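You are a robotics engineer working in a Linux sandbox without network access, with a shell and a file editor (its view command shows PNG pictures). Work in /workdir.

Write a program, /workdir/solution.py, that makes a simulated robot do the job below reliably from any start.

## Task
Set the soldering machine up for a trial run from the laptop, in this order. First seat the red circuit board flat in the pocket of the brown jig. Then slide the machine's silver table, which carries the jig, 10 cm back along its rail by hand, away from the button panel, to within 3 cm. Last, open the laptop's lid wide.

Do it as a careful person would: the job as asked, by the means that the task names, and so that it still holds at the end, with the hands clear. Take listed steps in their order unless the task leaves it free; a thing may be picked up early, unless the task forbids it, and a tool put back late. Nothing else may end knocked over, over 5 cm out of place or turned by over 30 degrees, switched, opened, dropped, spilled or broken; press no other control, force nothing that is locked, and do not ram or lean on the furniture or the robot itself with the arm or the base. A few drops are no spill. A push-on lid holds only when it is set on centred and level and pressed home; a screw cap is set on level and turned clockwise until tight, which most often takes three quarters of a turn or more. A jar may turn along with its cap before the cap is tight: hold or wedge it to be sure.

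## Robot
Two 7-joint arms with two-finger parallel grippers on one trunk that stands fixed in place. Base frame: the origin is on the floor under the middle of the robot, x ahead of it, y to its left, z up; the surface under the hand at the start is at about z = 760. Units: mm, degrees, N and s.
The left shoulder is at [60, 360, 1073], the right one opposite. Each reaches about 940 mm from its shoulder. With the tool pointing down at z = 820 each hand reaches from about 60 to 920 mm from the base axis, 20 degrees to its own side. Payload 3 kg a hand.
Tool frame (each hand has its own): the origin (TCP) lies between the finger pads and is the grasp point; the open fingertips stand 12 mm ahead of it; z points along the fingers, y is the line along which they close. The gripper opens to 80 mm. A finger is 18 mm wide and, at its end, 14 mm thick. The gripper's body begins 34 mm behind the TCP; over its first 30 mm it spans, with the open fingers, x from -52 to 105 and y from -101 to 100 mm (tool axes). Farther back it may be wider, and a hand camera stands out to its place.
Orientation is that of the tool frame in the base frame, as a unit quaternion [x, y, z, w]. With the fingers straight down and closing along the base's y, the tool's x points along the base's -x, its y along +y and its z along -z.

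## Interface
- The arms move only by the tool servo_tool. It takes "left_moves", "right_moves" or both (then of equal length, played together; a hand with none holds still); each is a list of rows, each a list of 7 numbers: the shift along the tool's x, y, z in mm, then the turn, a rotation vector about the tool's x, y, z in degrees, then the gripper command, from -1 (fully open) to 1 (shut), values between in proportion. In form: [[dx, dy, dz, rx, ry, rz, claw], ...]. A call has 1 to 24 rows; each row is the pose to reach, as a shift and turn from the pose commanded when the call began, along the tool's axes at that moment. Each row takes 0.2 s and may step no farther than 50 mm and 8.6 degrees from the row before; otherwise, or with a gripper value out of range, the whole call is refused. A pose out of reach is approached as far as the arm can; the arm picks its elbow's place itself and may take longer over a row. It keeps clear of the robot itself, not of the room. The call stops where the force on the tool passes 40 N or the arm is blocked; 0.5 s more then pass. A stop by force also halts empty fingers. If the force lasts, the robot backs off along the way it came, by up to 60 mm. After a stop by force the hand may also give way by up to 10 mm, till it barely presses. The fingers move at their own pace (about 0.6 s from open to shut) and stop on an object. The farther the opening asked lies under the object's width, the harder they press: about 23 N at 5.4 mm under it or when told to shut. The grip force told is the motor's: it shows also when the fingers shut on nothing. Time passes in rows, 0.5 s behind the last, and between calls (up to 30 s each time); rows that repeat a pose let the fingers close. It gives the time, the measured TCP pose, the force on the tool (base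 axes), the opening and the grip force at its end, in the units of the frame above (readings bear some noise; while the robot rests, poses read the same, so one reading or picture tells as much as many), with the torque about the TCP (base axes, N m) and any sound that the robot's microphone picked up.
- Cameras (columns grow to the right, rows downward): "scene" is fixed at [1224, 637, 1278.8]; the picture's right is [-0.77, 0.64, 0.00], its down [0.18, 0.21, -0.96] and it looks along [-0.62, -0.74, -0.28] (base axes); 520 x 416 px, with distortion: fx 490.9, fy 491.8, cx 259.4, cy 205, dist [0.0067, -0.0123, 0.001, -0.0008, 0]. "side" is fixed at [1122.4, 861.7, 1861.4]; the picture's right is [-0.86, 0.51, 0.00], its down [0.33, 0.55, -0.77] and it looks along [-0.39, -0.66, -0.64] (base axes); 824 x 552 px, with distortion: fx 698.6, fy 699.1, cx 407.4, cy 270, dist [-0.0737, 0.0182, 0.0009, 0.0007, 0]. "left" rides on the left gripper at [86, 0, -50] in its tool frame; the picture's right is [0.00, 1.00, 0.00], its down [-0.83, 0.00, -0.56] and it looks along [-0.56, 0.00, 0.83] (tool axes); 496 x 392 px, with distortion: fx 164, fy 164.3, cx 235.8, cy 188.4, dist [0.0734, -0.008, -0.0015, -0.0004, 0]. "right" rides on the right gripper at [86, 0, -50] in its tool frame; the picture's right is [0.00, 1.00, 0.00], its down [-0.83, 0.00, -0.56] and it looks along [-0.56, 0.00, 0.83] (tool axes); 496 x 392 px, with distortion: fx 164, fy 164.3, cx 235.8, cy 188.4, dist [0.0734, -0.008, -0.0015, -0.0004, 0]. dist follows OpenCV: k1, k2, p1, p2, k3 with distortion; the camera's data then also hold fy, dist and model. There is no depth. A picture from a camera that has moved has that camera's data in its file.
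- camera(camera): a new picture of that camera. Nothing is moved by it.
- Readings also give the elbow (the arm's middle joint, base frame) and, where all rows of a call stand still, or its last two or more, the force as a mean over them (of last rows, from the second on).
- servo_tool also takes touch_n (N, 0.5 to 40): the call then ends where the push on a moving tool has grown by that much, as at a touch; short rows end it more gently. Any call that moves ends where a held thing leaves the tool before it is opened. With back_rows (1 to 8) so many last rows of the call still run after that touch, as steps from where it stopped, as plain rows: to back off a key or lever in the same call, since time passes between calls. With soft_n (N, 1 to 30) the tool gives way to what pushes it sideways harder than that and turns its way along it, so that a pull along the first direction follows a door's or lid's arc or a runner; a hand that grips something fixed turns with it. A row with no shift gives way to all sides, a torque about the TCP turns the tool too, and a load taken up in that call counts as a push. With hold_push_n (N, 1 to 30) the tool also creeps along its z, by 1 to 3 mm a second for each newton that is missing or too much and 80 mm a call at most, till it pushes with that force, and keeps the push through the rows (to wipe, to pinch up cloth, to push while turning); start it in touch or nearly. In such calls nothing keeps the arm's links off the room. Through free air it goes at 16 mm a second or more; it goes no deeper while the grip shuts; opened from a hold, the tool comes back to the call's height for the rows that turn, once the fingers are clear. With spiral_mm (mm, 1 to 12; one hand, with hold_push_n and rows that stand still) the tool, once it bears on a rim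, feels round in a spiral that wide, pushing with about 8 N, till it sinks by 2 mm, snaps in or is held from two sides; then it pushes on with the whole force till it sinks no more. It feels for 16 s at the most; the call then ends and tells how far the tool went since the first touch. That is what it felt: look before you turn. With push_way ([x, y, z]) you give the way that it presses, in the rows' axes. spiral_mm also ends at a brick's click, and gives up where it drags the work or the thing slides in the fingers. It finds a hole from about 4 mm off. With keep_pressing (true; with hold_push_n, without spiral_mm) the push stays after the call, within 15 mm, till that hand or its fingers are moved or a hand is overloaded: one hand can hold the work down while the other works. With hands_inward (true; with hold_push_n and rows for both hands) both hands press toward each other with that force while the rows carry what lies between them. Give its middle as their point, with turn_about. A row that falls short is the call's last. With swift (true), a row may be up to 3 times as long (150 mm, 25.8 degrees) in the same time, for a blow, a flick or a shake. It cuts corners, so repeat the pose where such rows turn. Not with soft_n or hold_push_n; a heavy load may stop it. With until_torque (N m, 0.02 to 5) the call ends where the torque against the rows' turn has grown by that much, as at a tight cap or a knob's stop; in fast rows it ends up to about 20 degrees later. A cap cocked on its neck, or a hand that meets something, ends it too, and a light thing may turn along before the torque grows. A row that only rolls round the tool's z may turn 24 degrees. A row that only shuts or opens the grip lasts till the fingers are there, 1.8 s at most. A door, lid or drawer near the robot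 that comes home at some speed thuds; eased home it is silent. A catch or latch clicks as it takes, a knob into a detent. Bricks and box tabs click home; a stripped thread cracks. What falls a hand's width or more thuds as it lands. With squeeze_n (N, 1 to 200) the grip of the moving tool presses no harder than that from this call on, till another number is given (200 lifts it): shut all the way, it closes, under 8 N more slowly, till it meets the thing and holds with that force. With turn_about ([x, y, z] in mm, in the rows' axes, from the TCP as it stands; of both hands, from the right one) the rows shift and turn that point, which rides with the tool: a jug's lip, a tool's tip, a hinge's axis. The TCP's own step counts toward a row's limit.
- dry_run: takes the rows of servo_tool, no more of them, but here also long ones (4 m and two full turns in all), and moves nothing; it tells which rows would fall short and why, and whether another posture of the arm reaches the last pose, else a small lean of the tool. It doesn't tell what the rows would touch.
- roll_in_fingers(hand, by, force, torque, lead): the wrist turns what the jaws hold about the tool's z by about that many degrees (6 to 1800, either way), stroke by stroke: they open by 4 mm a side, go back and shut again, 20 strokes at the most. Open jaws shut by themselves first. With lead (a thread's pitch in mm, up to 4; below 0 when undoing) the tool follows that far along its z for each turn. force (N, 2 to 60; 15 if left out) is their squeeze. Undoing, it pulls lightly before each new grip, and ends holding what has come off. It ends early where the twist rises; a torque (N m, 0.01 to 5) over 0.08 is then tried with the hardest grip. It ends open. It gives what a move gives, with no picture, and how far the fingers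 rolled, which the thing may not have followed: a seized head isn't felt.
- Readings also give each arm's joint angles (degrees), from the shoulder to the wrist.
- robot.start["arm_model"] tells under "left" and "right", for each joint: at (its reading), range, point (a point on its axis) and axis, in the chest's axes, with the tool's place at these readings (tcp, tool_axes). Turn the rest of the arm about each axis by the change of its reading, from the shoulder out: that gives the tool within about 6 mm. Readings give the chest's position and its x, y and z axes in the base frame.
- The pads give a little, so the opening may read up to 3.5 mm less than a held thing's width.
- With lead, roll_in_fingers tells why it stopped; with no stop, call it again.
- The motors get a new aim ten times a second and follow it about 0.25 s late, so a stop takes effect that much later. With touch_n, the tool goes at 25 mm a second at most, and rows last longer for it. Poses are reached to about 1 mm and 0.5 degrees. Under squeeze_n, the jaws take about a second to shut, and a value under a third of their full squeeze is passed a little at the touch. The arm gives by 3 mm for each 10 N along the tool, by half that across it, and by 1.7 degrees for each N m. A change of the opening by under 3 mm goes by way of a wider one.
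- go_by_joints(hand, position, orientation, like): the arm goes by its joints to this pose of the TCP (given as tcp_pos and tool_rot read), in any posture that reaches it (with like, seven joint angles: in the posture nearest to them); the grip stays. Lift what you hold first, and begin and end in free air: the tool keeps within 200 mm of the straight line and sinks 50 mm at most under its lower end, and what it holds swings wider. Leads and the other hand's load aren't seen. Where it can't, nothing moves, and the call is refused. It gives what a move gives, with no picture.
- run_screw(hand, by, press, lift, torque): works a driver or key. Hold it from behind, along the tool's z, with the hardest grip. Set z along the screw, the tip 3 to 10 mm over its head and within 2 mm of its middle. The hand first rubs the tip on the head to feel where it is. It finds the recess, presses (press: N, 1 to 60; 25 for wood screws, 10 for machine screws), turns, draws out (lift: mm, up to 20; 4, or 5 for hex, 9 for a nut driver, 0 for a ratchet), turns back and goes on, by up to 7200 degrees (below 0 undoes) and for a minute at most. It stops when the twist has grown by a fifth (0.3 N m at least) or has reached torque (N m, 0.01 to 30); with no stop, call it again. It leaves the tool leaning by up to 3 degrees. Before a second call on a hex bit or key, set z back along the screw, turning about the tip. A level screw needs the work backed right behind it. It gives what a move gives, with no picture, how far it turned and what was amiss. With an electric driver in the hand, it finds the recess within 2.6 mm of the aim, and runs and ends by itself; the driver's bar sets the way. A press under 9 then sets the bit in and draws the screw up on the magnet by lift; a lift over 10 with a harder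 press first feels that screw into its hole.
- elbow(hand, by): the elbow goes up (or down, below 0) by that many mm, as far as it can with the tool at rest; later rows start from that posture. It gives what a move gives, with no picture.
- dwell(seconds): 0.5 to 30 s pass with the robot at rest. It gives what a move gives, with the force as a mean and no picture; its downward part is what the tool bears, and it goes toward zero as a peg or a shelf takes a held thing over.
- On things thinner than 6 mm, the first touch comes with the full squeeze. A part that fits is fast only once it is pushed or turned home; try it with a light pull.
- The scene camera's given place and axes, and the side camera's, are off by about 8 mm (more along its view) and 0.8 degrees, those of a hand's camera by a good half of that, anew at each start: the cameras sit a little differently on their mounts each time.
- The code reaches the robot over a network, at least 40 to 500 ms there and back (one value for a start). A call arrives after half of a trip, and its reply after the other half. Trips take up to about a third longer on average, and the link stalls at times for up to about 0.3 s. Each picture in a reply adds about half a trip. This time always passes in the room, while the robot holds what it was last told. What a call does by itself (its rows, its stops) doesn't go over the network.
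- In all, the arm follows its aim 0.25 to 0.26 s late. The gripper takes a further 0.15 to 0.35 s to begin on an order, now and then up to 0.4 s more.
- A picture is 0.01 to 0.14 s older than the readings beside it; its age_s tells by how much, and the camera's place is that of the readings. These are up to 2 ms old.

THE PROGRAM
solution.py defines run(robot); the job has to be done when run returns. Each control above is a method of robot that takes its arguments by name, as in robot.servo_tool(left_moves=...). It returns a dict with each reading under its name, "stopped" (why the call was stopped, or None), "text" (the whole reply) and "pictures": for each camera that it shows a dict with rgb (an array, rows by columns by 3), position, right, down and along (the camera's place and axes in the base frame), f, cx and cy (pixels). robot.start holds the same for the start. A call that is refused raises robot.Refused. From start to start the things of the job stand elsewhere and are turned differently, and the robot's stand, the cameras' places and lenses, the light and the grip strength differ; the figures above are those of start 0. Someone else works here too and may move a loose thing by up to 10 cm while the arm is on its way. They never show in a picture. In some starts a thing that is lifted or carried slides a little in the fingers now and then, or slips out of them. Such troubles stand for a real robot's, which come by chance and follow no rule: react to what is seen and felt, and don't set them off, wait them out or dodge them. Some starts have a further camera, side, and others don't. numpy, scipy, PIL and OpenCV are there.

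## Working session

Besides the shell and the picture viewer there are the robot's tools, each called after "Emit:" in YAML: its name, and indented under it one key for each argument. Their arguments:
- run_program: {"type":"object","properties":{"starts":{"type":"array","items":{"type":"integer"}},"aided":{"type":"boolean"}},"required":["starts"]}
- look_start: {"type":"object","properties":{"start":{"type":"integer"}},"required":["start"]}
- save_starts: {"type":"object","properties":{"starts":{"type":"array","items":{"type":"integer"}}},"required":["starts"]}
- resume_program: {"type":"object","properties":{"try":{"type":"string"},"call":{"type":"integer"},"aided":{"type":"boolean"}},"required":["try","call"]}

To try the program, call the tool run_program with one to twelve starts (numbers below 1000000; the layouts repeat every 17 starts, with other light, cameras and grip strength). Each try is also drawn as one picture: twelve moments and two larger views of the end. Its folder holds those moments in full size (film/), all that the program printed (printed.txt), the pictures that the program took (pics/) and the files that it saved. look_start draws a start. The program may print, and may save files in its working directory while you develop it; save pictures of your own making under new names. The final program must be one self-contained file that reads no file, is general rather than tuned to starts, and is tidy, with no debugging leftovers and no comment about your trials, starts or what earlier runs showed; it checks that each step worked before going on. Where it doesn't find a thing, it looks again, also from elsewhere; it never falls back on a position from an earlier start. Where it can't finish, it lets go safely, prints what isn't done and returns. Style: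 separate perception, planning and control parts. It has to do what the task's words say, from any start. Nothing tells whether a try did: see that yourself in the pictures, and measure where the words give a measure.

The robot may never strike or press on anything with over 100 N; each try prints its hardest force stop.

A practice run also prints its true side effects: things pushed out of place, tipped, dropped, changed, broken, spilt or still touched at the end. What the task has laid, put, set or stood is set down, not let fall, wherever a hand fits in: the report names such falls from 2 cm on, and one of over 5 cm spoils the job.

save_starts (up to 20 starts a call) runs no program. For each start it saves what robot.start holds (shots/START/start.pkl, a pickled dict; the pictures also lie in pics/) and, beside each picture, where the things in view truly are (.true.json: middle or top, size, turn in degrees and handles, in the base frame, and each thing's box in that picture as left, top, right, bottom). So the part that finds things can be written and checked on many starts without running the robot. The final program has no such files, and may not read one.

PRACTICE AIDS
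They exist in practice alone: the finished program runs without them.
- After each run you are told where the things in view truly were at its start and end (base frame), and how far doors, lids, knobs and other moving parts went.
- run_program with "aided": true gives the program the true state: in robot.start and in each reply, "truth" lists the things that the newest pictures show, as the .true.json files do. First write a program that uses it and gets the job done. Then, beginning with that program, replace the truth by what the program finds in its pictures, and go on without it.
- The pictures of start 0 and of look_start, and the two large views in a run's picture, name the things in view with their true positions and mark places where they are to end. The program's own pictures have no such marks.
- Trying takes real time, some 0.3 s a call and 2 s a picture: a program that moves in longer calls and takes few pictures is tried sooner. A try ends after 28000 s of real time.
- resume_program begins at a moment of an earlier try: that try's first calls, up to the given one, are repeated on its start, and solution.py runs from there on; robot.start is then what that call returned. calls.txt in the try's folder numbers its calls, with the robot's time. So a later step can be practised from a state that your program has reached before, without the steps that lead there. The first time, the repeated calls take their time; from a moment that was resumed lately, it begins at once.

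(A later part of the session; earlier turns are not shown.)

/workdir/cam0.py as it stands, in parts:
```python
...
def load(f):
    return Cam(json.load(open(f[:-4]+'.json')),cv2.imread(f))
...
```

Emit:
run_program:
  starts: [200,201,202,203,204,205,206,207,208]

```text
start 200: the program ran to its end; ended at 163 s after 91 calls; force stops 0; side effects: none; picture: runs/020_start200/film.png
truly, at the start (base frame, mm): circuit board middle [445.0, -62.0, 766.0], turned 10.0 degrees; jig pocket top [780.0, 320.0, 960.0], turned -90.0 degrees; sliding table middle [853.0, 300.0, 929.0], slid to -0.0 (shut 0.0, open 380.0); laptop lid middle [802.0, -215.0, 791.0], turned to -0.0 degrees (shut 0.0, open 135.0); board jig middle [780.0, 320.0, 956.0], turned -90.0 degrees; green cycle button middle [694.0, 262.0, 844.0], slid to -0.0 (shut 0.0, open 3.0); blue in button middle [694.0, 287.0, 844.0], slid to -0.0 (shut 0.0, open 3.0); yellow reset button middle [694.0, 261.0, 812.0], slid to -0.0 (shut 0.0, open 3.0); circuit board middle [535.0, 236.0, 769.0], turned -91.0 degrees; table power switch middle [695.0, 77.0, 816.0], turned to 12.0 degrees (shut -12.0, open 12.0); blue board tray middle [535.0, 144.0, 766.0], turned -90.0 degrees; red emergency stop middle [681.0, 48.0, 822.0], slid to 0.0 (shut 0.0, open 6.0)
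truly, at the end (base frame, mm): circuit board middle [881.0, 320.0, 966.0], turned 90.0 degrees; jig pocket top [881.0, 319.0, 960.0], turned -90.0 degrees; sliding table middle [953.0, 300.0, 929.0], slid to 99.6 (shut 0.0, open 380.0); laptop lid middle [963.0, -274.0, 872.0], turned to 127.9 degrees (shut 0.0, open 135.0); tester lid middle [361.0, -410.0, 843.0], turned to -0.0 degrees (shut 0.0, open 105.0); circuit board middle [535.0, 236.0, 769.0], turned -91.0 degrees; pen middle [550.0, 420.0, 765.0], turned -8.0 degrees; test button middle [343.0, -506.0, 813.0], slid to -0.0 (shut 0.0, open 3.0); charger lead middle [583.0, -557.0, 767.0]; circuit board middle [540.0, 512.0, 769.0], turned -90.0 degrees; board tester middle [365.0, -450.0, 803.0], turned -90.0 degrees; board tester plug middle [723.0, -655.0, 830.0], turned -90.0 degrees; blue board tray middle [535.0, 144.0, 766.0], turned -90.0 degrees; ink pad middle [535.0, -355.0, 766.0], turned -88.0 degrees; board tester cord middle [591.0, -596.0, 767.0]; board jig middle [881.0, 319.0, 956.0], turned -90.0 degrees
truly, parts that move: sliding table slides from 0 (shut) to 380 (open) mm: -0 at the start, -0 to 99.6 on the way, 99.6 at the end; laptop lid turns from 0 (shut) to 135 (open) degrees: -0 at the start, -0 to 127.9 on the way, 127.9 at the end; green cycle button slides from 0 (shut) to 3 (open) mm: -0 at the start, -0 to -0 on the way, -0 at the end; blue in button slides from 0 (shut) to 3 (open) mm: -0 at the start, -0 to -0 on the way, -0 at the end; yellow reset button slides from 0 (shut) to 3 (open) mm: -0 at the start, -0 to -0 on the way, -0 at the end; table power switch turns from -12 (shut) to 12 (open) degrees: 12 at the start, 12 to 12 on the way, 12 at the end; red emergency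 stop slides from 0 (shut) to 6 (open) mm: 0 at the start, 0 to 0 on the way, 0 at the end; tester lid turns from 0 (shut) to 105 (open) degrees: -0 at the start, -0 to -0 on the way, -0 at the end
Done: the board is seated, the table is slid back and the laptop is open.

start 201: the program ran to its end; ended at 166 s after 93 calls; force stops 0; side effects: none; picture: runs/020_start201/film.png
truly, at the start (base frame, mm): circuit board middle [333.0, -163.0, 766.0], turned -78.0 degrees; jig pocket top [780.0, 170.0, 960.0], turned -90.0 degrees; sliding table middle [853.0, 150.0, 929.0], slid to -0.0 (shut 0.0, open 380.0); laptop lid middle [802.0, -365.0, 791.0], turned to -0.0 degrees (shut 0.0, open 135.0); board jig middle [780.0, 170.0, 956.0], turned -90.0 degrees; blue in button middle [694.0, 137.0, 844.0], slid to -0.0 (shut 0.0, open 3.0); green cycle button middle [694.0, 112.0, 844.0], slid to -0.0 (shut 0.0, open 3.0); rubber stamp middle [515.0, -400.0, 794.0], turned -85.0 degrees; circuit board middle [535.0, 99.0, 769.0], turned -91.0 degrees; white out button middle [694.0, 137.0, 812.0], slid to -0.0 (shut 0.0, open 3.0); tester lid middle [361.0, -560.0, 843.0], turned to -0.0 degrees (shut 0.0, open 105.0); yellow reset button middle [694.0, 111.0, 812.0], slid to -0.0 (shut 0.0, open 3.0); ink pad middle [535.0, -505.0, 766.0], turned -88.0 degrees; pen middle [550.0, 270.0, 765.0], turned -8.0 degrees
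truly, at the end (base frame, mm): circuit board middle [879.0, 170.0, 966.0], turned -90.0 degrees; jig pocket top [879.0, 170.0, 960.0], turned -90.0 degrees; sliding table middle [953.0, 150.0, 929.0], slid to 99.1 (shut 0.0, open 380.0); laptop lid middle [963.0, -424.0, 872.0], turned to 127.9 degrees (shut 0.0, open 135.0); circuit board middle [540.0, 375.0, 769.0], turned -90.0 degrees; tester lid middle [361.0, -560.0, 843.0], turned to -0.0 degrees (shut 0.0, open 105.0); pen middle [550.0, 270.0, 765.0], turned -8.0 degrees; rubber stamp middle [515.0, -400.0, 794.0], turned -85.0 degrees; circuit board middle [540.0, 467.0, 769.0], turned -92.0 degrees; ink pad middle [535.0, -505.0, 766.0], turned -88.0 degrees; black board tray middle [540.0, 467.0, 766.0], turned -90.0 degrees; blue in button middle [694.0, 137.0, 844.0], slid to -0.0 (shut 0.0, open 3.0); green cycle button middle [694.0, 112.0, 844.0], slid to -0.0 (shut 0.0, open 3.0); board tester middle [365.0, -600.0, 803.0], turned -90.0 degrees; white out button middle [694.0, 137.0, 812.0], slid to -0.0 (shut 0.0, open 3.0); circuit board middle [540.0, 559.0, 769.0], turned -88.0 degrees
truly, parts that move: sliding table slides from 0 (shut) to 380 (open) mm: -0 at the start, -0 to 99.1 on the way, 99.1 at the end; laptop lid turns from 0 (shut) to 135 (open) degrees: -0 at the start, -0 to 127.9 on the way, 127.9 at the end; blue in button slides from 0 (shut) to 3 (open) mm: -0 at the start, -0 to -0 on the way, -0 at the end; green cycle button slides from 0 (shut) to 3 (open) mm: -0 at the start, -0 to -0 on the way, -0 at the end; white out button slides from 0 (shut) to 3 (open) mm: -0 at the start, -0 to -0 on the way, -0 at the end; tester lid turns from 0 (shut) to 105 (open) degrees: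 -0 at the start, -0 to -0 on the way, -0 at the end; yellow reset button slides from 0 (shut) to 3 (open) mm: -0 at the start, -0 to -0 on the way, -0 at the end; soldering station switch turns from -12 (shut) to 12 (open) degrees: -12 at the start, -12 to -12 on the way, -12 at the end
Done: the board is seated, the table is slid back and the laptop is open.

start 202: the program ran to its end; ended at 148 s after 85 calls; force stops 0; side effects: none; picture: runs/020_start202/film.png
truly, at the start (base frame, mm): circuit board middle [240.0, 25.0, 766.0], turned 89.0 degrees; jig pocket top [780.0, 270.0, 960.0], turned -90.0 degrees; sliding table middle [853.0, 250.0, 929.0], slid to -0.0 (shut 0.0, open 380.0); laptop lid middle [802.0, -265.0, 791.0], turned to -0.0 degrees (shut 0.0, open 135.0); board jig middle [780.0, 270.0, 956.0], turned -90.0 degrees; green cycle button middle [694.0, 212.0, 844.0], slid to -0.0 (shut 0.0, open 3.0); blue in button middle [694.0, 237.0, 844.0], slid to -0.0 (shut 0.0, open 3.0); white out button middle [694.0, 237.0, 812.0], slid to -0.0 (shut 0.0, open 3.0); yellow reset button middle [694.0, 211.0, 812.0], slid to -0.0 (shut 0.0, open 3.0); rubber stamp middle [515.0, -300.0, 794.0], turned -85.0 degrees; table power switch middle [695.0, 27.0, 816.0], turned to 12.0 degrees (shut -12.0, open 12.0); red emergency stop middle [681.0, -2.0, 822.0], slid to 0.0 (shut 0.0, open 6.0); circuit board middle [435.0, 242.0, 769.0], turned -91.0 degrees
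truly, at the end (base frame, mm): circuit board middle [880.0, 270.0, 966.0], turned 90.0 degrees; jig pocket top [880.0, 270.0, 960.0], turned -90.0 degrees; sliding table middle [953.0, 250.0, 929.0], slid to 99.9 (shut 0.0, open 380.0); laptop lid middle [964.0, -324.0, 872.0], turned to 128.2 degrees (shut 0.0, open 135.0); tester lid middle [361.0, -460.0, 843.0], turned to -0.0 degrees (shut 0.0, open 105.0); circuit board middle [435.0, 242.0, 769.0], turned -91.0 degrees; pen middle [550.0, 370.0, 765.0], turned -8.0 degrees; yellow reset button middle [694.0, 211.0, 812.0], slid to -0.0 (shut 0.0, open 3.0); ink pad middle [535.0, -405.0, 766.0], turned -88.0 degrees; test button middle [343.0, -556.0, 813.0], slid to -0.0 (shut 0.0, open 3.0); circuit board middle [440.0, 518.0, 769.0], turned -90.0 degrees; blue board tray middle [435.0, 150.0, 766.0], turned -90.0 degrees; board tester middle [365.0, -500.0, 803.0], turned -90.0 degrees; charger lead middle [583.0, -607.0, 767.0]; rubber stamp middle [515.0, -300.0, 794.0], turned -85.0 degrees; board jig middle [880.0, 270.0, 956.0], turned -90.0 degrees
truly, parts that move: sliding table slides from 0 (shut) to 380 (open) mm: -0 at the start, -0 to 99.9 on the way, 99.9 at the end; laptop lid turns from 0 (shut) to 135 (open) degrees: -0 at the start, -0 to 128.2 on the way, 128.2 at the end; green cycle button slides from 0 (shut) to 3 (open) mm: -0 at the start, -0 to -0 on the way, -0 at the end; blue in button slides from 0 (shut) to 3 (open) mm: -0 at the start, -0 to -0 on the way, -0 at the end; white out button slides from 0 (shut) to 3 (open) mm: -0 at the start, -0 to -0 on the way, -0 at the end; yellow reset button slides from 0 (shut) to 3 (open) mm: -0 at the start, -0 to -0 on the way, -0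 at the end; table power switch turns from -12 (shut) to 12 (open) degrees: 12 at the start, 12 to 12 on the way, 12 at the end; red emergency stop slides from 0 (shut) to 6 (open) mm: 0 at the start, 0 to 0 on the way, 0 at the end
Done: the board is seated, the table is slid back and the laptop is open.

start 203: the program ran to its end; ended at 168 s after 87 calls; force stops 0; side effects: none; picture: runs/020_start203/film.png
truly, at the start (base frame, mm): circuit board middle [293.0, -72.0, 766.0], turned -137.0 degrees; jig pocket top [780.0, 220.0, 960.0], turned -90.0 degrees; sliding table middle [854.0, 200.0, 929.0], slid to -0.0 (shut 0.0, open 380.0); laptop lid middle [802.0, -315.0, 791.0], turned to -0.0 degrees (shut 0.0, open 135.0); board jig middle [780.0, 220.0, 956.0], turned -90.0 degrees
truly, at the end (base frame, mm): circuit board middle [881.0, 220.0, 966.0], turned -90.0 degrees; jig pocket top [881.0, 220.0, 960.0], turned -90.0 degrees; sliding table middle [954.0, 200.0, 929.0], slid to 100.5 (shut 0.0, open 380.0); laptop lid middle [963.0, -374.0, 872.0], turned to 128.0 degrees (shut 0.0, open 135.0); tester lid middle [360.0, -510.0, 843.0], turned to -0.0 degrees (shut 0.0, open 105.0); pen middle [550.0, 320.0, 765.0], turned -8.0 degrees; circuit board middle [540.0, 419.0, 769.0], turned -90.0 degrees; blue in button middle [695.0, 187.0, 844.0], slid to -0.0 (shut 0.0, open 3.0); green cycle button middle [695.0, 162.0, 844.0], slid to -0.0 (shut 0.0, open 3.0); ink pad middle [535.0, -455.0, 766.0], turned -88.0 degrees; rubber stamp middle [515.0, -350.0, 794.0], turned -85.0 degrees; circuit board middle [540.0, 511.0, 769.0], turned -92.0 degrees; white out button middle [695.0, 187.0, 812.0], slid to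 -0.0 (shut 0.0, open 3.0); circuit board middle [535.0, 143.0, 769.0], turned -91.0 degrees; board tester middle [365.0, -550.0, 803.0], turned -90.0 degrees; test button middle [343.0, -606.0, 813.0], slid to -0.0 (shut 0.0, open 3.0)
truly, parts that move: sliding table slides from 0 (shut) to 380 (open) mm: -0 at the start, -0 to 100.5 on the way, 100.5 at the end; laptop lid turns from 0 (shut) to 135 (open) degrees: -0 at the start, -0 to 128 on the way, 128 at the end; tester lid turns from 0 (shut) to 105 (open) degrees: -0 at the start, -0 to -0 on the way, -0 at the end; test button slides from 0 (shut) to 3 (open) mm: -0 at the start, -0 to -0 on the way, -0 at the end; blue in button slides from 0 (shut) to 3 (open) mm: -0 at the start, -0 to -0 on the way, -0 at the end; soldering station switch turns from -12 (shut) to 12 (open) degrees: -12 at the start, -12 to -12 on the way, -12 at the end; green cycle button slides from 0 (shut) to 3 (open) mm: -0 at the start, -0 to -0 on the way, -0 at the end; white out button slides from 0 (shut) to 3 (open) mm: -0 at the start, -0 to -0 on the way, -0 at the end
Done: the board is seated, the table is slid back and the laptop is open.

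start 204: the program ran to its end; ended at 177 s after 88 calls; force stops 0; side effects: none; picture: runs/020_start204/film.png
truly, at the start (base frame, mm): circuit board middle [265.0, 26.0, 766.0], turned 71.0 degrees; jig pocket top [780.0, 270.0, 960.0], turned -90.0 degrees; sliding table middle [853.0, 250.0, 929.0], slid to -0.0 (shut 0.0, open 380.0); laptop lid middle [802.0, -265.0, 791.0], turned to -0.0 degrees (shut 0.0, open 135.0); board jig middle [780.0, 270.0, 956.0], turned -90.0 degrees; rubber stamp middle [515.0, -300.0, 794.0], turned -85.0 degrees; green cycle button middle [694.0, 212.0, 844.0], slid to -0.0 (shut 0.0, open 3.0); blue in button middle [694.0, 237.0, 844.0], slid to -0.0 (shut 0.0, open 3.0); job card middle [530.0, -160.0, 761.0], turned -93.0 degrees; red emergency stop middle [681.0, -2.0, 822.0], slid to 0.0 (shut 0.0, open 6.0)
truly, at the end (base frame, mm): circuit board middle [880.0, 270.0, 966.0], turned 90.0 degrees; jig pocket top [880.0, 270.0, 960.0], turned -90.0 degrees; sliding table middle [954.0, 250.0, 929.0], slid to 100.2 (shut 0.0, open 380.0); laptop lid middle [964.0, -324.0, 872.0], turned to 128.1 degrees (shut 0.0, open 135.0); tester lid middle [361.0, -460.0, 843.0], turned to -0.0 degrees (shut 0.0, open 105.0); pen middle [550.0, 370.0, 765.0], turned -8.0 degrees; circuit board middle [535.0, 214.0, 769.0], turned -91.0 degrees; yellow reset button middle [694.0, 211.0, 812.0], slid to -0.0 (shut 0.0, open 3.0); circuit board middle [540.0, 490.0, 769.0], turned -90.0 degrees; ink pad middle [535.0, -405.0, 766.0], turned -88.0 degrees; test button middle [343.0, -556.0, 813.0], slid to -0.0 (shut 0.0, open 3.0); board tester middle [365.0, -500.0, 803.0], turned -90.0 degrees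; charger lead middle [583.0, -607.0, 767.0]; rubber stamp middle [515.0, -300.0, 794.0], turned -85.0 degrees; blue board tray middle [535.0, 122.0, 766.0], turned -90.0 degrees; board jig middle [880.0, 270.0, 956.0], turned -90.0 degrees
truly, parts that move: sliding table slides from 0 (shut) to 380 (open) mm: -0 at the start, -0 to 100.2 on the way, 100.2 at the end; laptop lid turns from 0 (shut) to 135 (open) degrees: -0 at the start, -0 to 128.1 on the way, 128.1 at the end; green cycle button slides from 0 (shut) to 3 (open) mm: -0 at the start, -0 to -0 on the way, -0 at the end; blue in button slides from 0 (shut) to 3 (open) mm: -0 at the start, -0 to -0 on the way, -0 at the end; red emergency stop slides from 0 (shut) to 6 (open) mm: 0 at the start, 0 to 0 on the way, 0 at the end; tester lid turns from 0 (shut) to 105 (open) degrees: -0 at the start, -0 to -0 on the way, -0 at the end; test button slides from 0 (shut) to 3 (open) mm: -0 at the start, -0 to -0 on the way, -0 at the end; white out button slides from 0 (shut) to 3 (open) mm: -0 at the start, -0 to -0 on the way, -0 at the end
Done: the board is seated, the table is slid back and the laptop is open.

start 205: the program ran to its end; ended at 200 s after 110 calls; force stops 0; side effects: none; picture: runs/020_start205/film.png
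truly, at the start (base frame, mm): circuit board middle [371.0, 11.0, 766.0], turned -168.0 degrees; jig pocket top [780.0, 170.0, 960.0], turned -90.0 degrees; sliding table middle [853.0, 150.0, 929.0], slid to -0.0 (shut 0.0, open 380.0); laptop lid middle [802.0, -365.0, 791.0], turned to -0.0 degrees (shut 0.0, open 135.0); board jig middle [780.0, 170.0, 956.0], turned -90.0 degrees; green cycle button middle [694.0, 112.0, 844.0], slid to -0.0 (shut 0.0, open 3.0); blue in button middle [694.0, 137.0, 844.0], slid to -0.0 (shut 0.0, open 3.0); red emergency stop middle [681.0, -102.0, 822.0], slid to 0.0 (shut 0.0, open 6.0); yellow reset button middle [694.0, 111.0, 812.0], slid to -0.0 (shut 0.0, open 3.0); white out button middle [694.0, 137.0, 812.0], slid to -0.0 (shut 0.0, open 3.0); job card middle [530.0, -260.0, 761.0], turned -93.0 degrees; rubber stamp middle [515.0, -400.0, 794.0], turned -85.0 degrees; table power switch middle [695.0, -73.0, 816.0], turned to 12.0 degrees (shut -12.0, open 12.0); usb lead middle [730.0, -176.0, 768.0]
truly, at the end (base frame, mm): circuit board middle [880.0, 171.0, 966.0], turned -90.0 degrees; jig pocket top [880.0, 170.0, 960.0], turned -90.0 degrees; sliding table middle [953.0, 150.0, 929.0], slid to 99.6 (shut 0.0, open 380.0); laptop lid middle [964.0, -424.0, 872.0], turned to 128.1 degrees (shut 0.0, open 135.0); circuit board middle [489.0, 418.0, 769.0], turned -90.0 degrees; tester lid middle [361.0, -560.0, 843.0], turned to -0.0 degrees (shut 0.0, open 105.0); pen middle [550.0, 270.0, 765.0], turned -8.0 degrees; rubber stamp middle [515.0, -400.0, 794.0], turned -85.0 degrees; ink pad middle [535.0, -505.0, 766.0], turned -88.0 degrees; circuit board middle [489.0, 510.0, 769.0], turned -92.0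 degrees; blue in button middle [694.0, 137.0, 844.0], slid to -0.0 (shut 0.0, open 3.0); circuit board middle [484.0, 142.0, 769.0], turned -91.0 degrees; black board tray middle [489.0, 510.0, 766.0], turned -90.0 degrees; green cycle button middle [694.0, 112.0, 844.0], slid to -0.0 (shut 0.0, open 3.0); board tester middle [365.0, -600.0, 803.0], turned -90.0 degrees; white out button middle [694.0, 137.0, 812.0], slid to -0.0 (shut 0.0, open 3.0)
truly, parts that move: sliding table slides from 0 (shut) to 380 (open) mm: -0 at the start, -0 to 99.6 on the way, 99.6 at the end; laptop lid turns from 0 (shut) to 135 (open) degrees: -0 at the start, -0 to 128.1 on the way, 128.1 at the end; green cycle button slides from 0 (shut) to 3 (open) mm: -0 at the start, -0 to -0 on the way, -0 at the end; blue in button slides from 0 (shut) to 3 (open) mm: -0 at the start, -0 to -0 on the way, -0 at the end; red emergency stop slides from 0 (shut) to 6 (open) mm: 0 at the start, 0 to 0 on the way, 0 at the end; yellow reset button slides from 0 (shut) to 3 (open) mm: -0 at the start, -0 to -0 on the way, -0 at the end; white out button slides from 0 (shut) to 3 (open) mm: -0 at the start, -0 to -0 on the way, -0 at the end; table power switch turns from -12 (shut) to 12 (open) degrees: 12 at the start, 12 to 12 on the way, 12 at the end
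Done: the board is seated, the table is slid back and the laptop is open.

start 206: the program ran to its end; ended at 339 s after 229 calls; force stops 0; side effects: pen was pushed out of place; picture: runs/020_start206/film.png
truly, at the start (base frame, mm): circuit board middle [294.0, 24.0, 766.0], turned 165.0 degrees; jig pocket top [780.0, 170.0, 960.0], turned -90.0 degrees; sliding table middle [853.0, 150.0, 929.0], slid to -0.0 (shut 0.0, open 380.0); laptop lid middle [802.0, -365.0, 791.0], turned to -0.0 degrees (shut 0.0, open 135.0); board jig middle [780.0, 170.0, 956.0], turned -90.0 degrees; green cycle button middle [694.0, 112.0, 844.0], slid to -0.0 (shut 0.0, open 3.0); blue in button middle [694.0, 137.0, 844.0], slid to -0.0 (shut 0.0, open 3.0); circuit board middle [535.0, 93.0, 769.0], turned -91.0 degrees; table power switch middle [695.0, -73.0, 816.0], turned to 12.0 degrees (shut -12.0, open 12.0); red emergency stop middle [681.0, -102.0, 822.0], slid to 0.0 (shut 0.0, open 6.0); blue board tray middle [535.0, 1.0, 766.0], turned -90.0 degrees; pen middle [550.0, 270.0, 765.0], turned -8.0 degrees
truly, at the end (base frame, mm): circuit board middle [880.0, 170.0, 966.0], turned -90.0 degrees; jig pocket top [880.0, 170.0, 960.0], turned -90.0 degrees; sliding table middle [953.0, 150.0, 929.0], slid to 99.5 (shut 0.0, open 380.0); laptop lid middle [963.0, -424.0, 872.0], turned to 128.1 degrees (shut 0.0, open 135.0); circuit board middle [540.0, 369.0, 769.0], turned -90.0 degrees; tester lid middle [361.0, -560.0, 843.0], turned to -0.0 degrees (shut 0.0, open 105.0); pen middle [552.0, 288.0, 765.0], turned -8.0 degrees; rubber stamp middle [515.0, -400.0, 794.0], turned -85.0 degrees; black board tray middle [540.0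, 461.0, 766.0], turned -90.0 degrees; ink pad middle [535.0, -505.0, 766.0], turned -88.0 degrees; blue in button middle [694.0, 137.0, 844.0], slid to -0.0 (shut 0.0, open 3.0); green cycle button middle [694.0, 112.0, 844.0], slid to -0.0 (shut 0.0, open 3.0); board tester middle [365.0, -600.0, 803.0], turned -90.0 degrees; white out button middle [694.0, 137.0, 812.0], slid to -0.0 (shut 0.0, open 3.0)
truly, parts that move: sliding table slides from 0 (shut) to 380 (open) mm: -0 at the start, -0 to 99.5 on the way, 99.5 at the end; laptop lid turns from 0 (shut) to 135 (open) degrees: -0 at the start, -0 to 128.1 on the way, 128.1 at the end; green cycle button slides from 0 (shut) to 3 (open) mm: -0 at the start, -0 to -0 on the way, -0 at the end; blue in button slides from 0 (shut) to 3 (open) mm: -0 at the start, -0 to -0 on the way, -0 at the end; table power switch turns from -12 (shut) to 12 (open) degrees: 12 at the start, 12 to 12 on the way, 12 at the end; red emergency stop slides from 0 (shut) to 6 (open) mm: 0 at the start, 0 to 0 on the way, 0 at the end; tester lid turns from 0 (shut) to 105 (open) degrees: -0 at the start, -0 to -0 on the way, -0 at the end; soldering station switch turns from -12 (shut) to 12 (open) degrees: -12 at the start, -12 to -12 on the way, -12 at the end
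Done: the board is seated, the table is slid back and the laptop is open.

start 207: the program ran to its end; ended at 155 s after 90 calls; force stops 0; side effects: none; picture: runs/020_start207/film.png
truly, at the start (base frame, mm): circuit board middle [385.0, 29.0, 766.0], turned -140.0 degrees; jig pocket top [780.0, 320.0, 960.0], turned -90.0 degrees; sliding table middle [854.0, 300.0, 929.0], slid to -0.0 (shut 0.0, open 380.0); laptop lid middle [802.0, -215.0, 791.0], turned to -0.0 degrees (shut 0.0, open 135.0); rubber stamp middle [515.0, -250.0, 794.0], turned -85.0 degrees; job card middle [530.0, -110.0, 761.0], turned -93.0 degrees
truly, at the end (base frame, mm): circuit board middle [880.0, 319.0, 966.0], turned -90.0 degrees; jig pocket top [879.0, 320.0, 960.0], turned -90.0 degrees; sliding table middle [953.0, 300.0, 929.0], slid to 99.0 (shut 0.0, open 380.0); laptop lid middle [964.0, -274.0, 872.0], turned to 128.4 degrees (shut 0.0, open 135.0); circuit board middle [535.0, 341.0, 769.0], turned -91.0 degrees; tester lid middle [360.0, -410.0, 843.0], turned to -0.0 degrees (shut 0.0, open 105.0); blue board tray middle [535.0, 249.0, 766.0], turned -90.0 degrees; pen middle [550.0, 420.0, 765.0], turned -8.0 degrees; test button middle [343.0, -506.0, 813.0], slid to -0.0 (shut 0.0, open 3.0); charger lead middle [583.0, -557.0, 767.0]; board tester middle [365.0, -450.0, 803.0], turned -90.0 degrees; board tester plug middle [723.0, -655.0, 830.0], turned -90.0 degrees; ink pad middle [535.0, -355.0, 766.0], turned -88.0 degrees; board tester cord middle [591.0, -596.0, 767.0]; board jig middle [879.0, 320.0, 956.0], turned -90.0 degrees
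truly, parts that move: sliding table slides from 0 (shut) to 380 (open) mm: -0 at the start, -0 to 99 on the way, 99 at the end; laptop lid turns from 0 (shut) to 135 (open) degrees: -0 at the start, -0 to 128.4 on the way, 128.4 at the end; tester lid turns from 0 (shut) to 105 (open) degrees: -0 at the start, -0 to -0 on the way, -0 at the end; test button slides from 0 (shut) to 3 (open) mm: -0 at the start, -0 to -0 on the way, -0 at the end; green cycle button slides from 0 (shut) to 3 (open) mm: -0 at the start, -0 to -0 on the way, -0 at the end; blue in button slides from 0 (shut) to 3 (open) mm: -0 at the start, -0 to -0 on the way, -0 at the end; yellow reset button slides from 0 (shut) to 3 (open) mm: -0 at the start, -0 to -0 on the way, -0 at the end; white out button slides from 0 (shut) to 3 (open) mm: -0 at the start, -0 to -0 on the way, -0 at the end
Done: the board is seated, the table is slid back and the laptop is open.

start 208: the program ran to its end; ended at 153 s after 93 calls; force stops 0; side effects: none; picture: runs/020_start208/film.png
truly, at the start (base frame, mm): circuit board middle [420.0, -52.0, 766.0], turned 176.0 degrees; jig pocket top [780.0, 320.0, 960.0], turned -90.0 degrees; sliding table middle [854.0, 300.0, 929.0], slid to -0.0 (shut 0.0, open 380.0); laptop lid middle [802.0, -215.0, 791.0], turned to -0.0 degrees (shut 0.0, open 135.0); board jig middle [780.0, 320.0, 956.0], turned -90.0 degrees; blue in button middle [695.0, 287.0, 844.0], slid to -0.0 (shut 0.0, open 3.0); green cycle button middle [695.0, 262.0, 844.0], slid to -0.0 (shut 0.0, open 3.0)
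truly, at the end (base frame, mm): circuit board middle [880.0, 320.0, 966.0], turned -90.0 degrees; jig pocket top [880.0, 320.0, 960.0], turned -90.0 degrees; sliding table middle [954.0, 300.0, 929.0], slid to 100.2 (shut 0.0, open 380.0); laptop lid middle [963.0, -274.0, 872.0], turned to 127.8 degrees (shut 0.0, open 135.0); tester lid middle [360.0, -410.0, 843.0], turned to -0.0 degrees (shut 0.0, open 105.0); circuit board middle [535.0, 228.0, 769.0], turned -91.0 degrees; pen middle [550.0, 420.0, 765.0], turned -8.0 degrees; test button middle [343.0, -506.0, 813.0], slid to -0.0 (shut 0.0, open 3.0); charger lead middle [583.0, -557.0, 767.0]; board tester middle [365.0, -450.0, 803.0], turned -90.0 degrees; board tester plug middle [723.0, -655.0, 830.0], turned -90.0 degrees; board tester cord middle [591.0, -596.0, 767.0]; ink pad middle [535.0, -355.0, 766.0], turned -88.0 degrees; blue board tray middle [535.0, 136.0, 766.0], turned -90.0 degrees; board jig middle [880.0, 320.0, 956.0], turned -90.0 degrees
truly, parts that move: sliding table slides from 0 (shut) to 380 (open) mm: -0 at the start, -0 to 100.2 on the way, 100.2 at the end; laptop lid turns from 0 (shut) to 135 (open) degrees: -0 at the start, -0 to 127.8 on the way, 127.8 at the end; blue in button slides from 0 (shut) to 3 (open) mm: -0 at the start, -0 to -0 on the way, -0 at the end; green cycle button slides from 0 (shut) to 3 (open) mm: -0 at the start, -0 to -0 on the way, -0 at the end; tester lid turns from 0 (shut) to 105 (open) degrees: -0 at the start, -0 to -0 on the way, -0 at the end; test button slides from 0 (shut) to 3 (open) mm: -0 at the start, -0 to -0 on the way, -0 at the end; red emergency stop slides from 0 (shut) to 6 (open) mm: 0 at the start, 0 to 0 on the way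, 0 at the end; table power switch turns from -12 (shut) to 12 (open) degrees: 12 at the start, 12 to 12 on the way, 12 at the end
Done: the board is seated, the table is slid back and the laptop is open.
```

```bash
cd /workdir && ls runs/020_start206 runs/020_start206/pics | head -30; ls runs/020_start206/pics | wc -l; sed -n 25,60p runs/020_start206/calls.txt | cut -c1-150; cat runs/020_start206/pics/$(ls runs/020_start206/pics | grep json | sed -n 12p)
```

```text
runs/020_start206:
calls.txt
film
film.png
pics
printed.txt
solution.py

runs/020_start206/pics:
000_left.json
000_left.png
000_right.json
000_right.png
000_scene.json
000_scene.png
000_side.json
000_side.png
003_left.json
003_left.png
006_left.json
006_left.png
008_left.json
008_left.png
011_left.json
011_left.png
013_left.json
013_left.png
015_left.json
015_left.png
019_left.json
112
25 45.3 s camera
26 47.1 s servo_tool
27 48.5 s servo_tool
28 48.6 s camera
29 51.6 s servo_tool
30 53.0 s servo_tool
31 54.4 s servo_tool
32 55.9 s servo_tool
33 60.9 s servo_tool
34 61.0 s camera
35 64.4 s servo_tool
36 66.0 s servo_tool
37 66.1 s camera
38 67.4 s servo_tool
39 67.5 s camera
40 70.0 s servo_tool
41 71.8 s servo_tool
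42 72.8 s servo_tool
43 74.6 s servo_tool
44 76.2 s servo_tool
45 76.3 s camera
46 78.1 s servo_tool
47 80.3 s servo_tool
48 81.7 s servo_tool
49 83.1 s servo_tool
50 84.9 s servo_tool
51 86.5 s servo_tool
52 86.5 s camera
53 89.7 s servo_tool
54 91.3 s servo_tool
55 91.4 s camera
56 92.7 s servo_tool
57 92.8 s camera
58 95.4 s servo_tool
59 97.2 s servo_tool
60 98.1 s servo_tool
{"position": [314.5, 110.4, 950.0], "right": [0.9682, -0.2503, 0.0002], "down": [-0.2071, -0.8008, 0.562], "along": [-0.1405, -0.5442, -0.8271], "f": 164.0, "cx": 235.8, "cy": 188.4, "fy": 164.3, "dist": [0.0734, -0.008, -0.0015, -0.0004, 0], "model": "radial", "age_s": 0.037}
```

View /workdir/runs/020_start206/film.png

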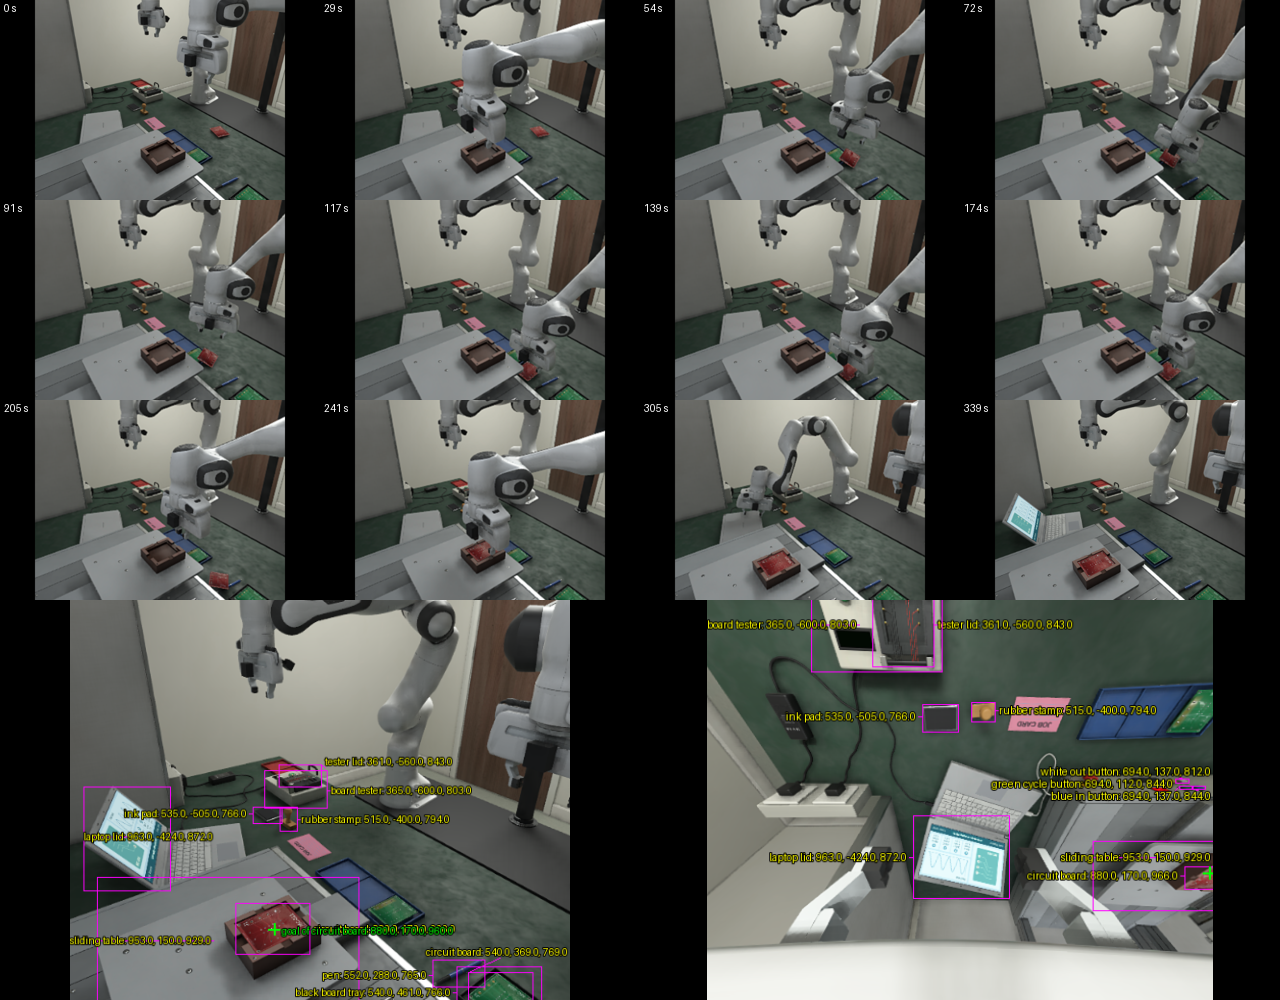

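```bash
cd /workdir && python - <<'EOF'
import glob,cv2,numpy as np,json
fs=[f for f in sorted(glob.glob('runs/020_start206/pics/*left.png')) if 34<=int(f.split('/')[-1][:3])<=175]
print([(f.split('/')[-1][:3],[round(x) for x in json.load(open(f[:-3]+'json'))['position']]) for f in fs])
ims=[]
for f in fs:
    im=cv2.imread(f)[40:340,90:390]; im=cv2.resize(im,(240,240),interpolation=cv2.INTER_AREA); cv2.putText(im,f.split('/')[-1][:3],(4,16),0,0.55,(0,255,255),1); ims.append(im)
while len(ims)%7: ims.append(ims[0]*0)
cv2.imwrite('v/a.png',np.vstack([np.hstack(ims[i:i+7]) for i in range(0,len(ims),7)]))
EOF
```

```text
[('034', [316, 110, 857]), ('042', [430, 149, 1111]), ('046', [420, 110, 959]), ('048', [418, 113, 874]), ('055', [413, 124, 834]), ('064', [407, 156, 1110]), ('068', [422, 101, 961]), ('070', [424, 102, 875]), ('077', [418, 116, 835]), ('081', [418, 116, 863]), ('088', [484, 184, 1111]), ('090', [472, 182, 949]), ('093', [472, 181, 860]), ('098', [473, 182, 835]), ('105', [493, 183, 835]), ('112', [472, 184, 835]), ('119', [473, 180, 835]), ('126', [454, 180, 835]), ('134', [504, 184, 834]), ('142', [442, 179, 834]), ('157', [472, 206, 1111]), ('159', [472, 194, 951]), ('162', [472, 190, 859]), ('166', [473, 192, 828]), ('169', [474, 193, 858]), ('175', [704, 172, 1072])]
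```

View /workdir/v/a.png

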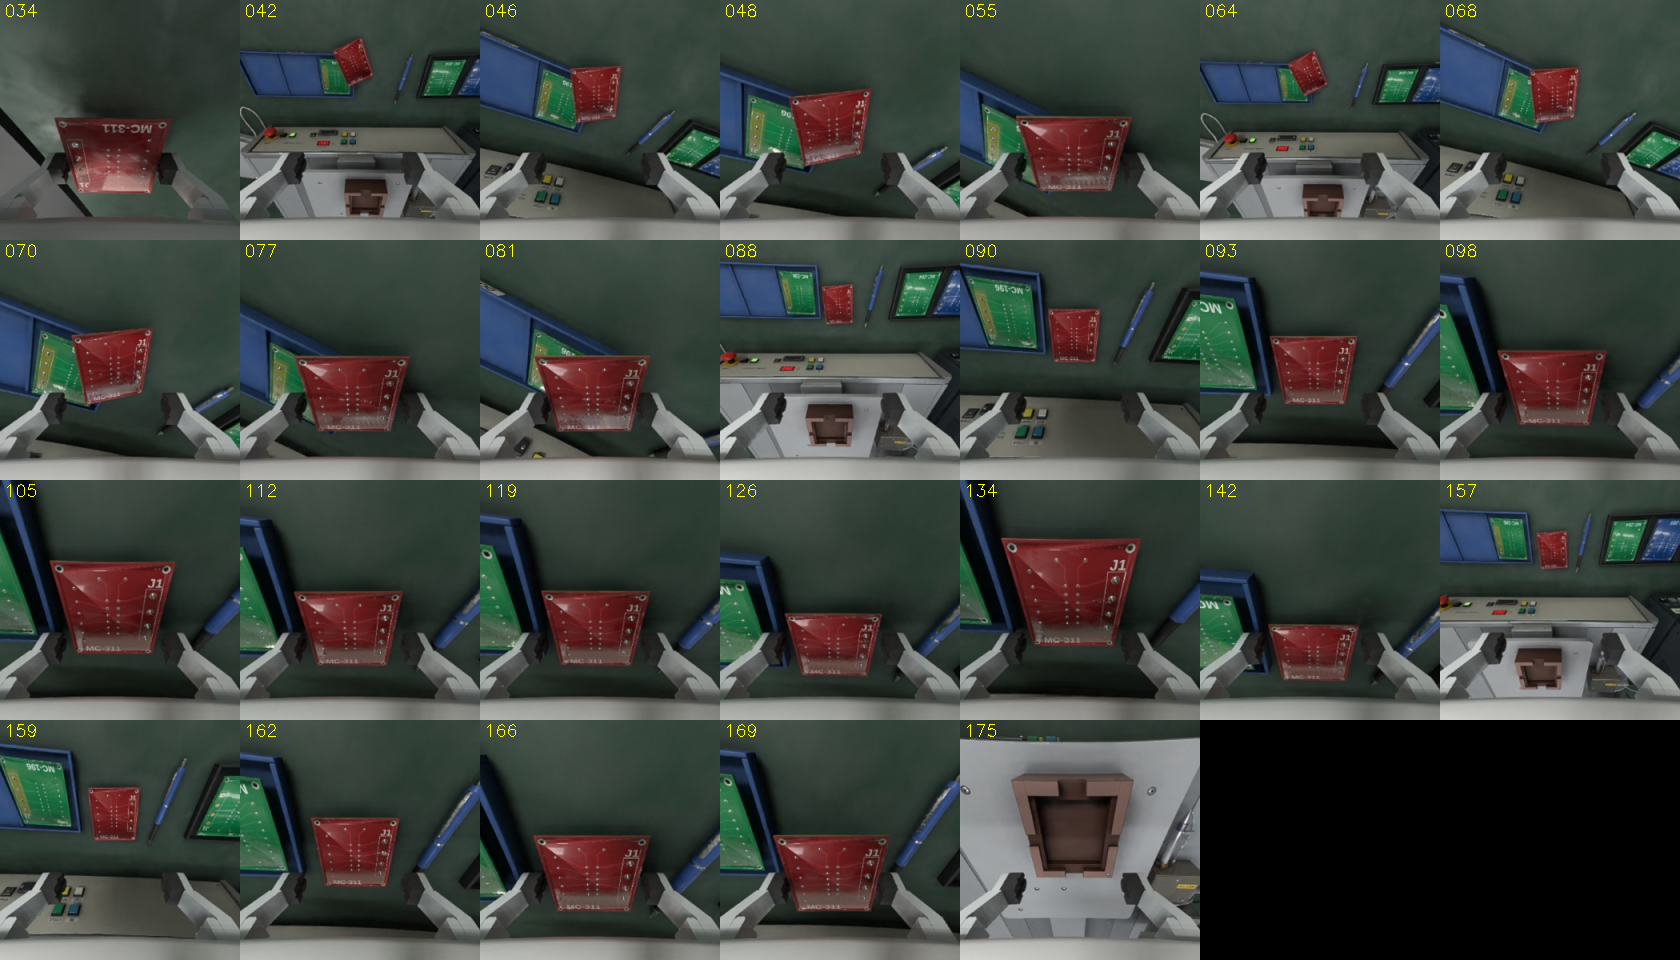

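```bash
cd /workdir && python - <<'EOF'
import glob,cv2,numpy as np,json
ims=[]
for n in ('064','088','093','098','142','157','162','169'):
    f=f'runs/020_start206/pics/{n}_left.png'; d=json.load(open(f[:-3]+'json')); im=cv2.imread(f)
    im=cv2.resize(im,None,fx=2,fy=2,interpolation=cv2.INTER_CUBIC)
    R=np.array([d['right'],d['down'],d['along']]); K=np.array([[d['f'],0,d['cx']],[0,d['fy'],d['cy']],[0,0,1]])
    for c,col in (((550,270),(0,255,255)),((552,288),(255,0,255))):
        P=np.array([[c[0]+t*np.cos(np.radians(-8)),c[1]+t*np.sin(np.radians(-8)),765] for t in np.linspace(-70,70,8)])
        u,_=cv2.projectPoints((P-d['position'])@R.T,np.zeros(3),np.zeros(3),K,np.array(d['dist'],float))
        for p in u[:,0]: cv2.circle(im,tuple(np.int32(p*2)),2,col,-1)
    im=im[140:600,420:840]; cv2.putText(im,n,(4,16),0,0.55,(0,255,255),1); ims.append(im)
cv2.imwrite('v/a.png',np.vstack([np.hstack(ims[:4]),np.hstack(ims[4:])]))
EOF
```

```text
(no output)
```

View /workdir/v/a.png

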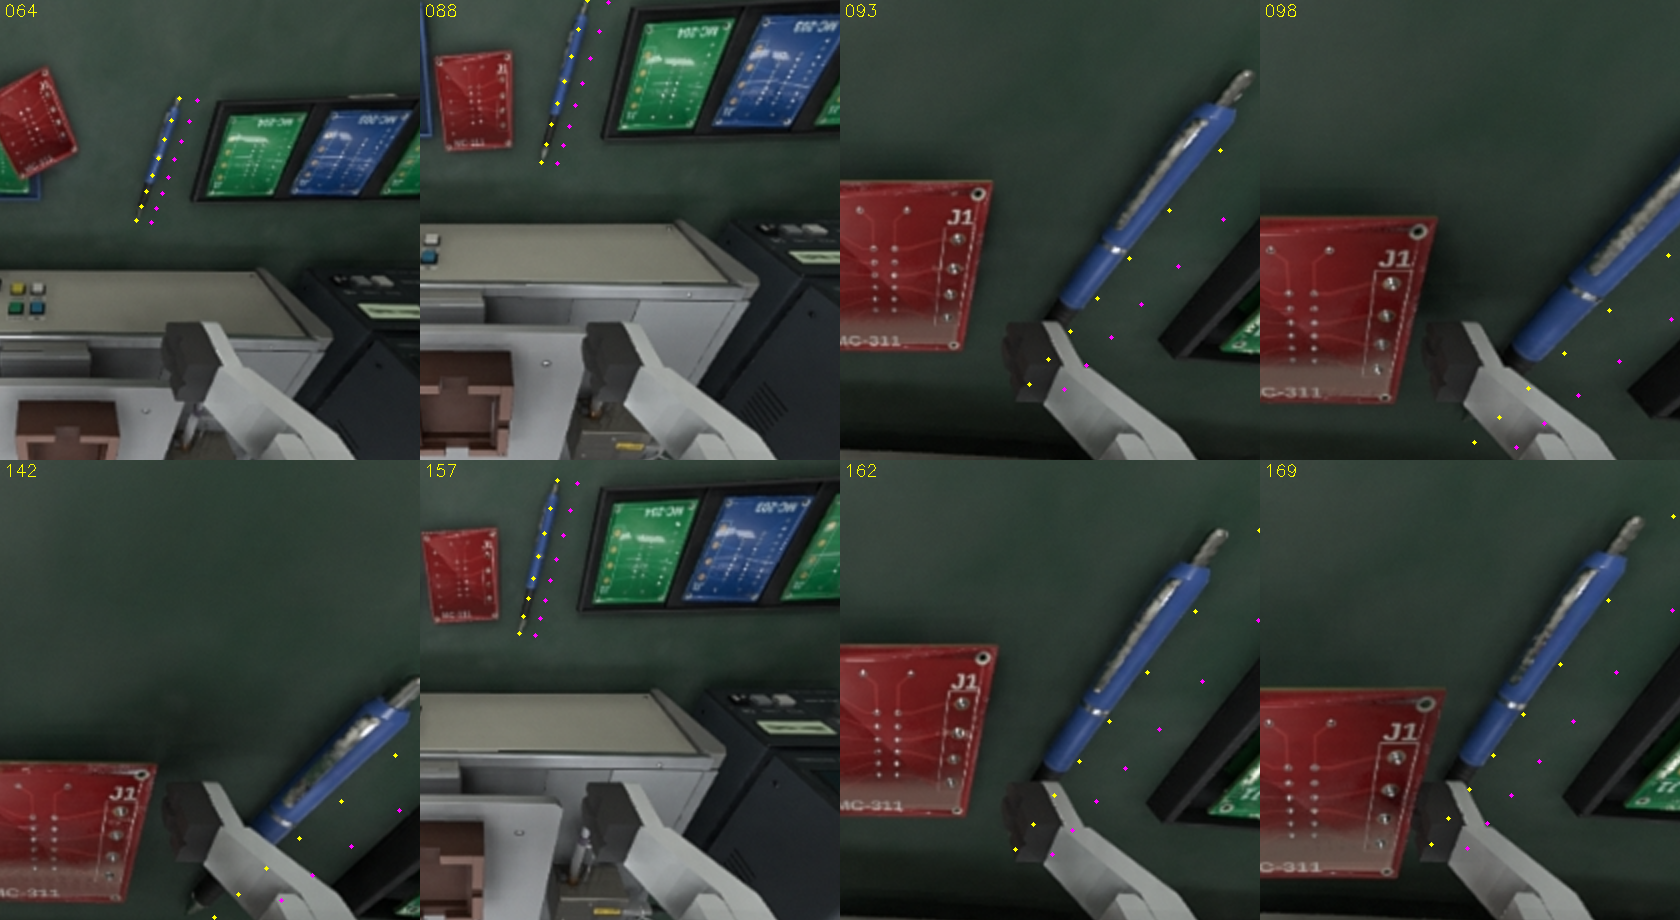

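```bash
cd /workdir && sed -n 148,185p runs/020_start206/calls.txt | tr '\n' ';'; python - <<'EOF'
import glob,cv2,numpy as np,json
fs=[f for f in sorted(glob.glob('runs/020_start206/pics/*left.png')) if 169<=int(f.split('/')[-1][:3])<=196]
print([(f.split('/')[-1][:3],[round(x) for x in json.load(open(f[:-3]+'json'))['position']]) for f in fs])
ims=[]
for f in fs[:8]:
    im=cv2.imread(f)[20:360,70:440]; cv2.putText(im,f.split('/')[-1][:3],(4,16),0,0.55,(0,255,255),1); ims.append(im)
while len(ims)%4: ims.append(ims[0]*0)
cv2.imwrite('v/a.png',np.vstack([np.hstack(ims[i:i+4]) for i in range(0,len(ims),4)]))
EOF
```

```text
148 209.7 s camera;149 211.2 s servo_tool;150 212.4 s servo_tool;151 212.4 s camera;152 216.2 s servo_tool;153 217.8 s servo_tool;154 217.8 s camera;155 219.2 s servo_tool;156 219.3 s camera;157 221.0 s servo_tool;158 222.6 s servo_tool;159 223.6 s servo_tool;160 225.2 s servo_tool;161 225.3 s camera;162 227.1 s servo_tool;163 228.5 s servo_tool;164 228.6 s camera;165 232.9 s servo_tool;166 233.0 s camera;167 235.0 s servo_tool;168 235.1 s camera;169 236.7 s servo_tool;170 236.8 s camera;171 238.1 s servo_tool;172 238.2 s camera;173 239.9 s servo_tool;174 241.1 s servo_tool;175 242.2 s servo_tool;176 243.2 s servo_tool;177 244.2 s servo_tool;178 244.3 s camera;179 246.1 s servo_tool;180 247.2 s servo_tool;181 249.5 s servo_tool;182 254.5 s servo_tool;183 255.6 s servo_tool;184 257.1 s servo_tool;185 258.1 s servo_tool;[('169', [474, 193, 858]), ('175', [704, 172, 1072]), ('178', [620, 177, 1111]), ('182', [498, 195, 960]), ('184', [496, 199, 871]), ('189', [496, 190, 824]), ('193', [495, 190, 854]), ('195', [693, 171, 1064])]
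```

View /workdir/v/a.png

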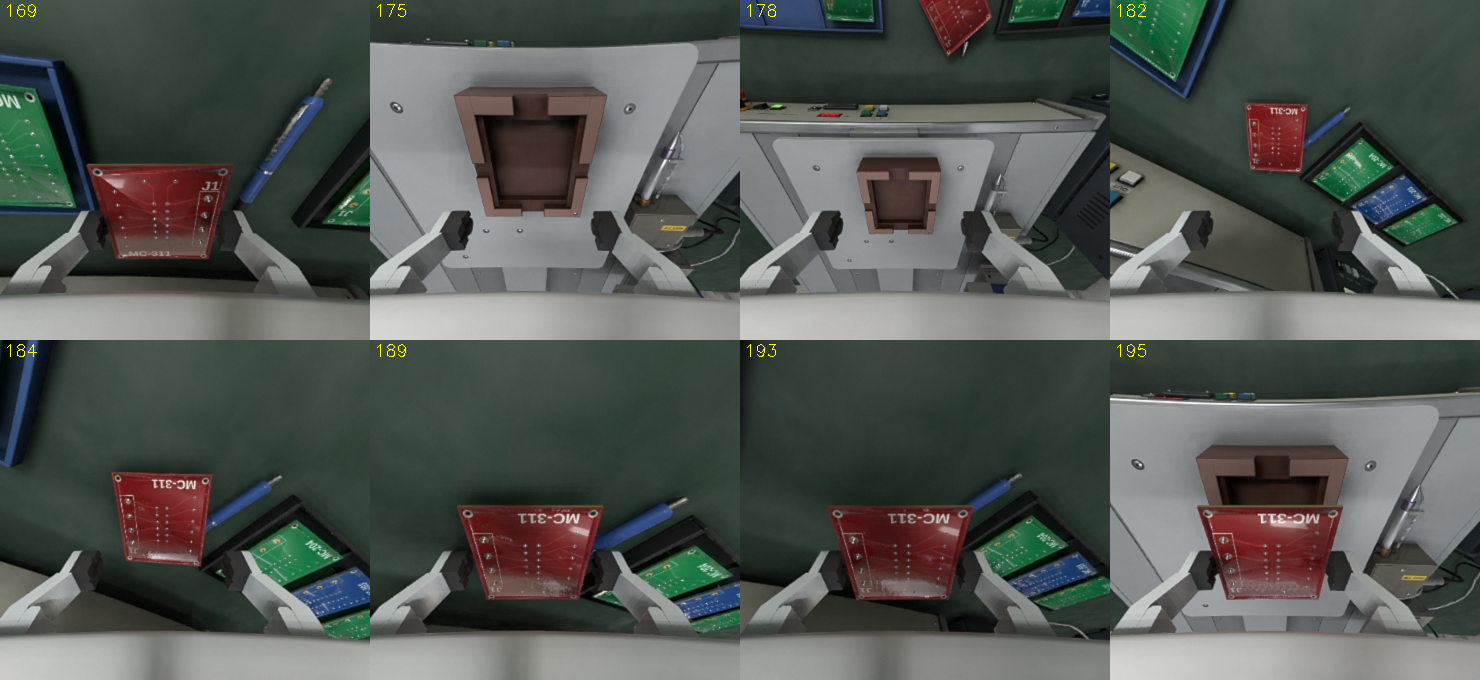

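```bash
cd /workdir && python - <<'EOF'
import glob,cv2,numpy as np,json
ims=[]
for f,box in (('runs/020_start206/pics/088_left.png',(110,170,380,330)),('runs/020_start206/pics/178_left.png',(110,90,380,250))):
    im=cv2.imread(f)[box[1]:box[3],box[0]:box[2]]; ims.append(cv2.resize(im,None,fx=3,fy=3,interpolation=cv2.INTER_CUBIC))
top=np.hstack(ims)
a=cv2.imread('runs/020_start206/pics/000_side.png'); b=cv2.imread('runs/018_start112/film/00_0s.png'); print(a.shape,b.shape)
bot=np.hstack([cv2.resize(a,(810,543)),cv2.resize(b[b.shape[0]//4:,b.shape[1]//4:],(810,543),interpolation=cv2.INTER_CUBIC)])
cv2.imwrite('v/a.png',np.vstack([top,bot]))
EOF
```

```text
(552, 824, 3) (400, 640, 3)
```

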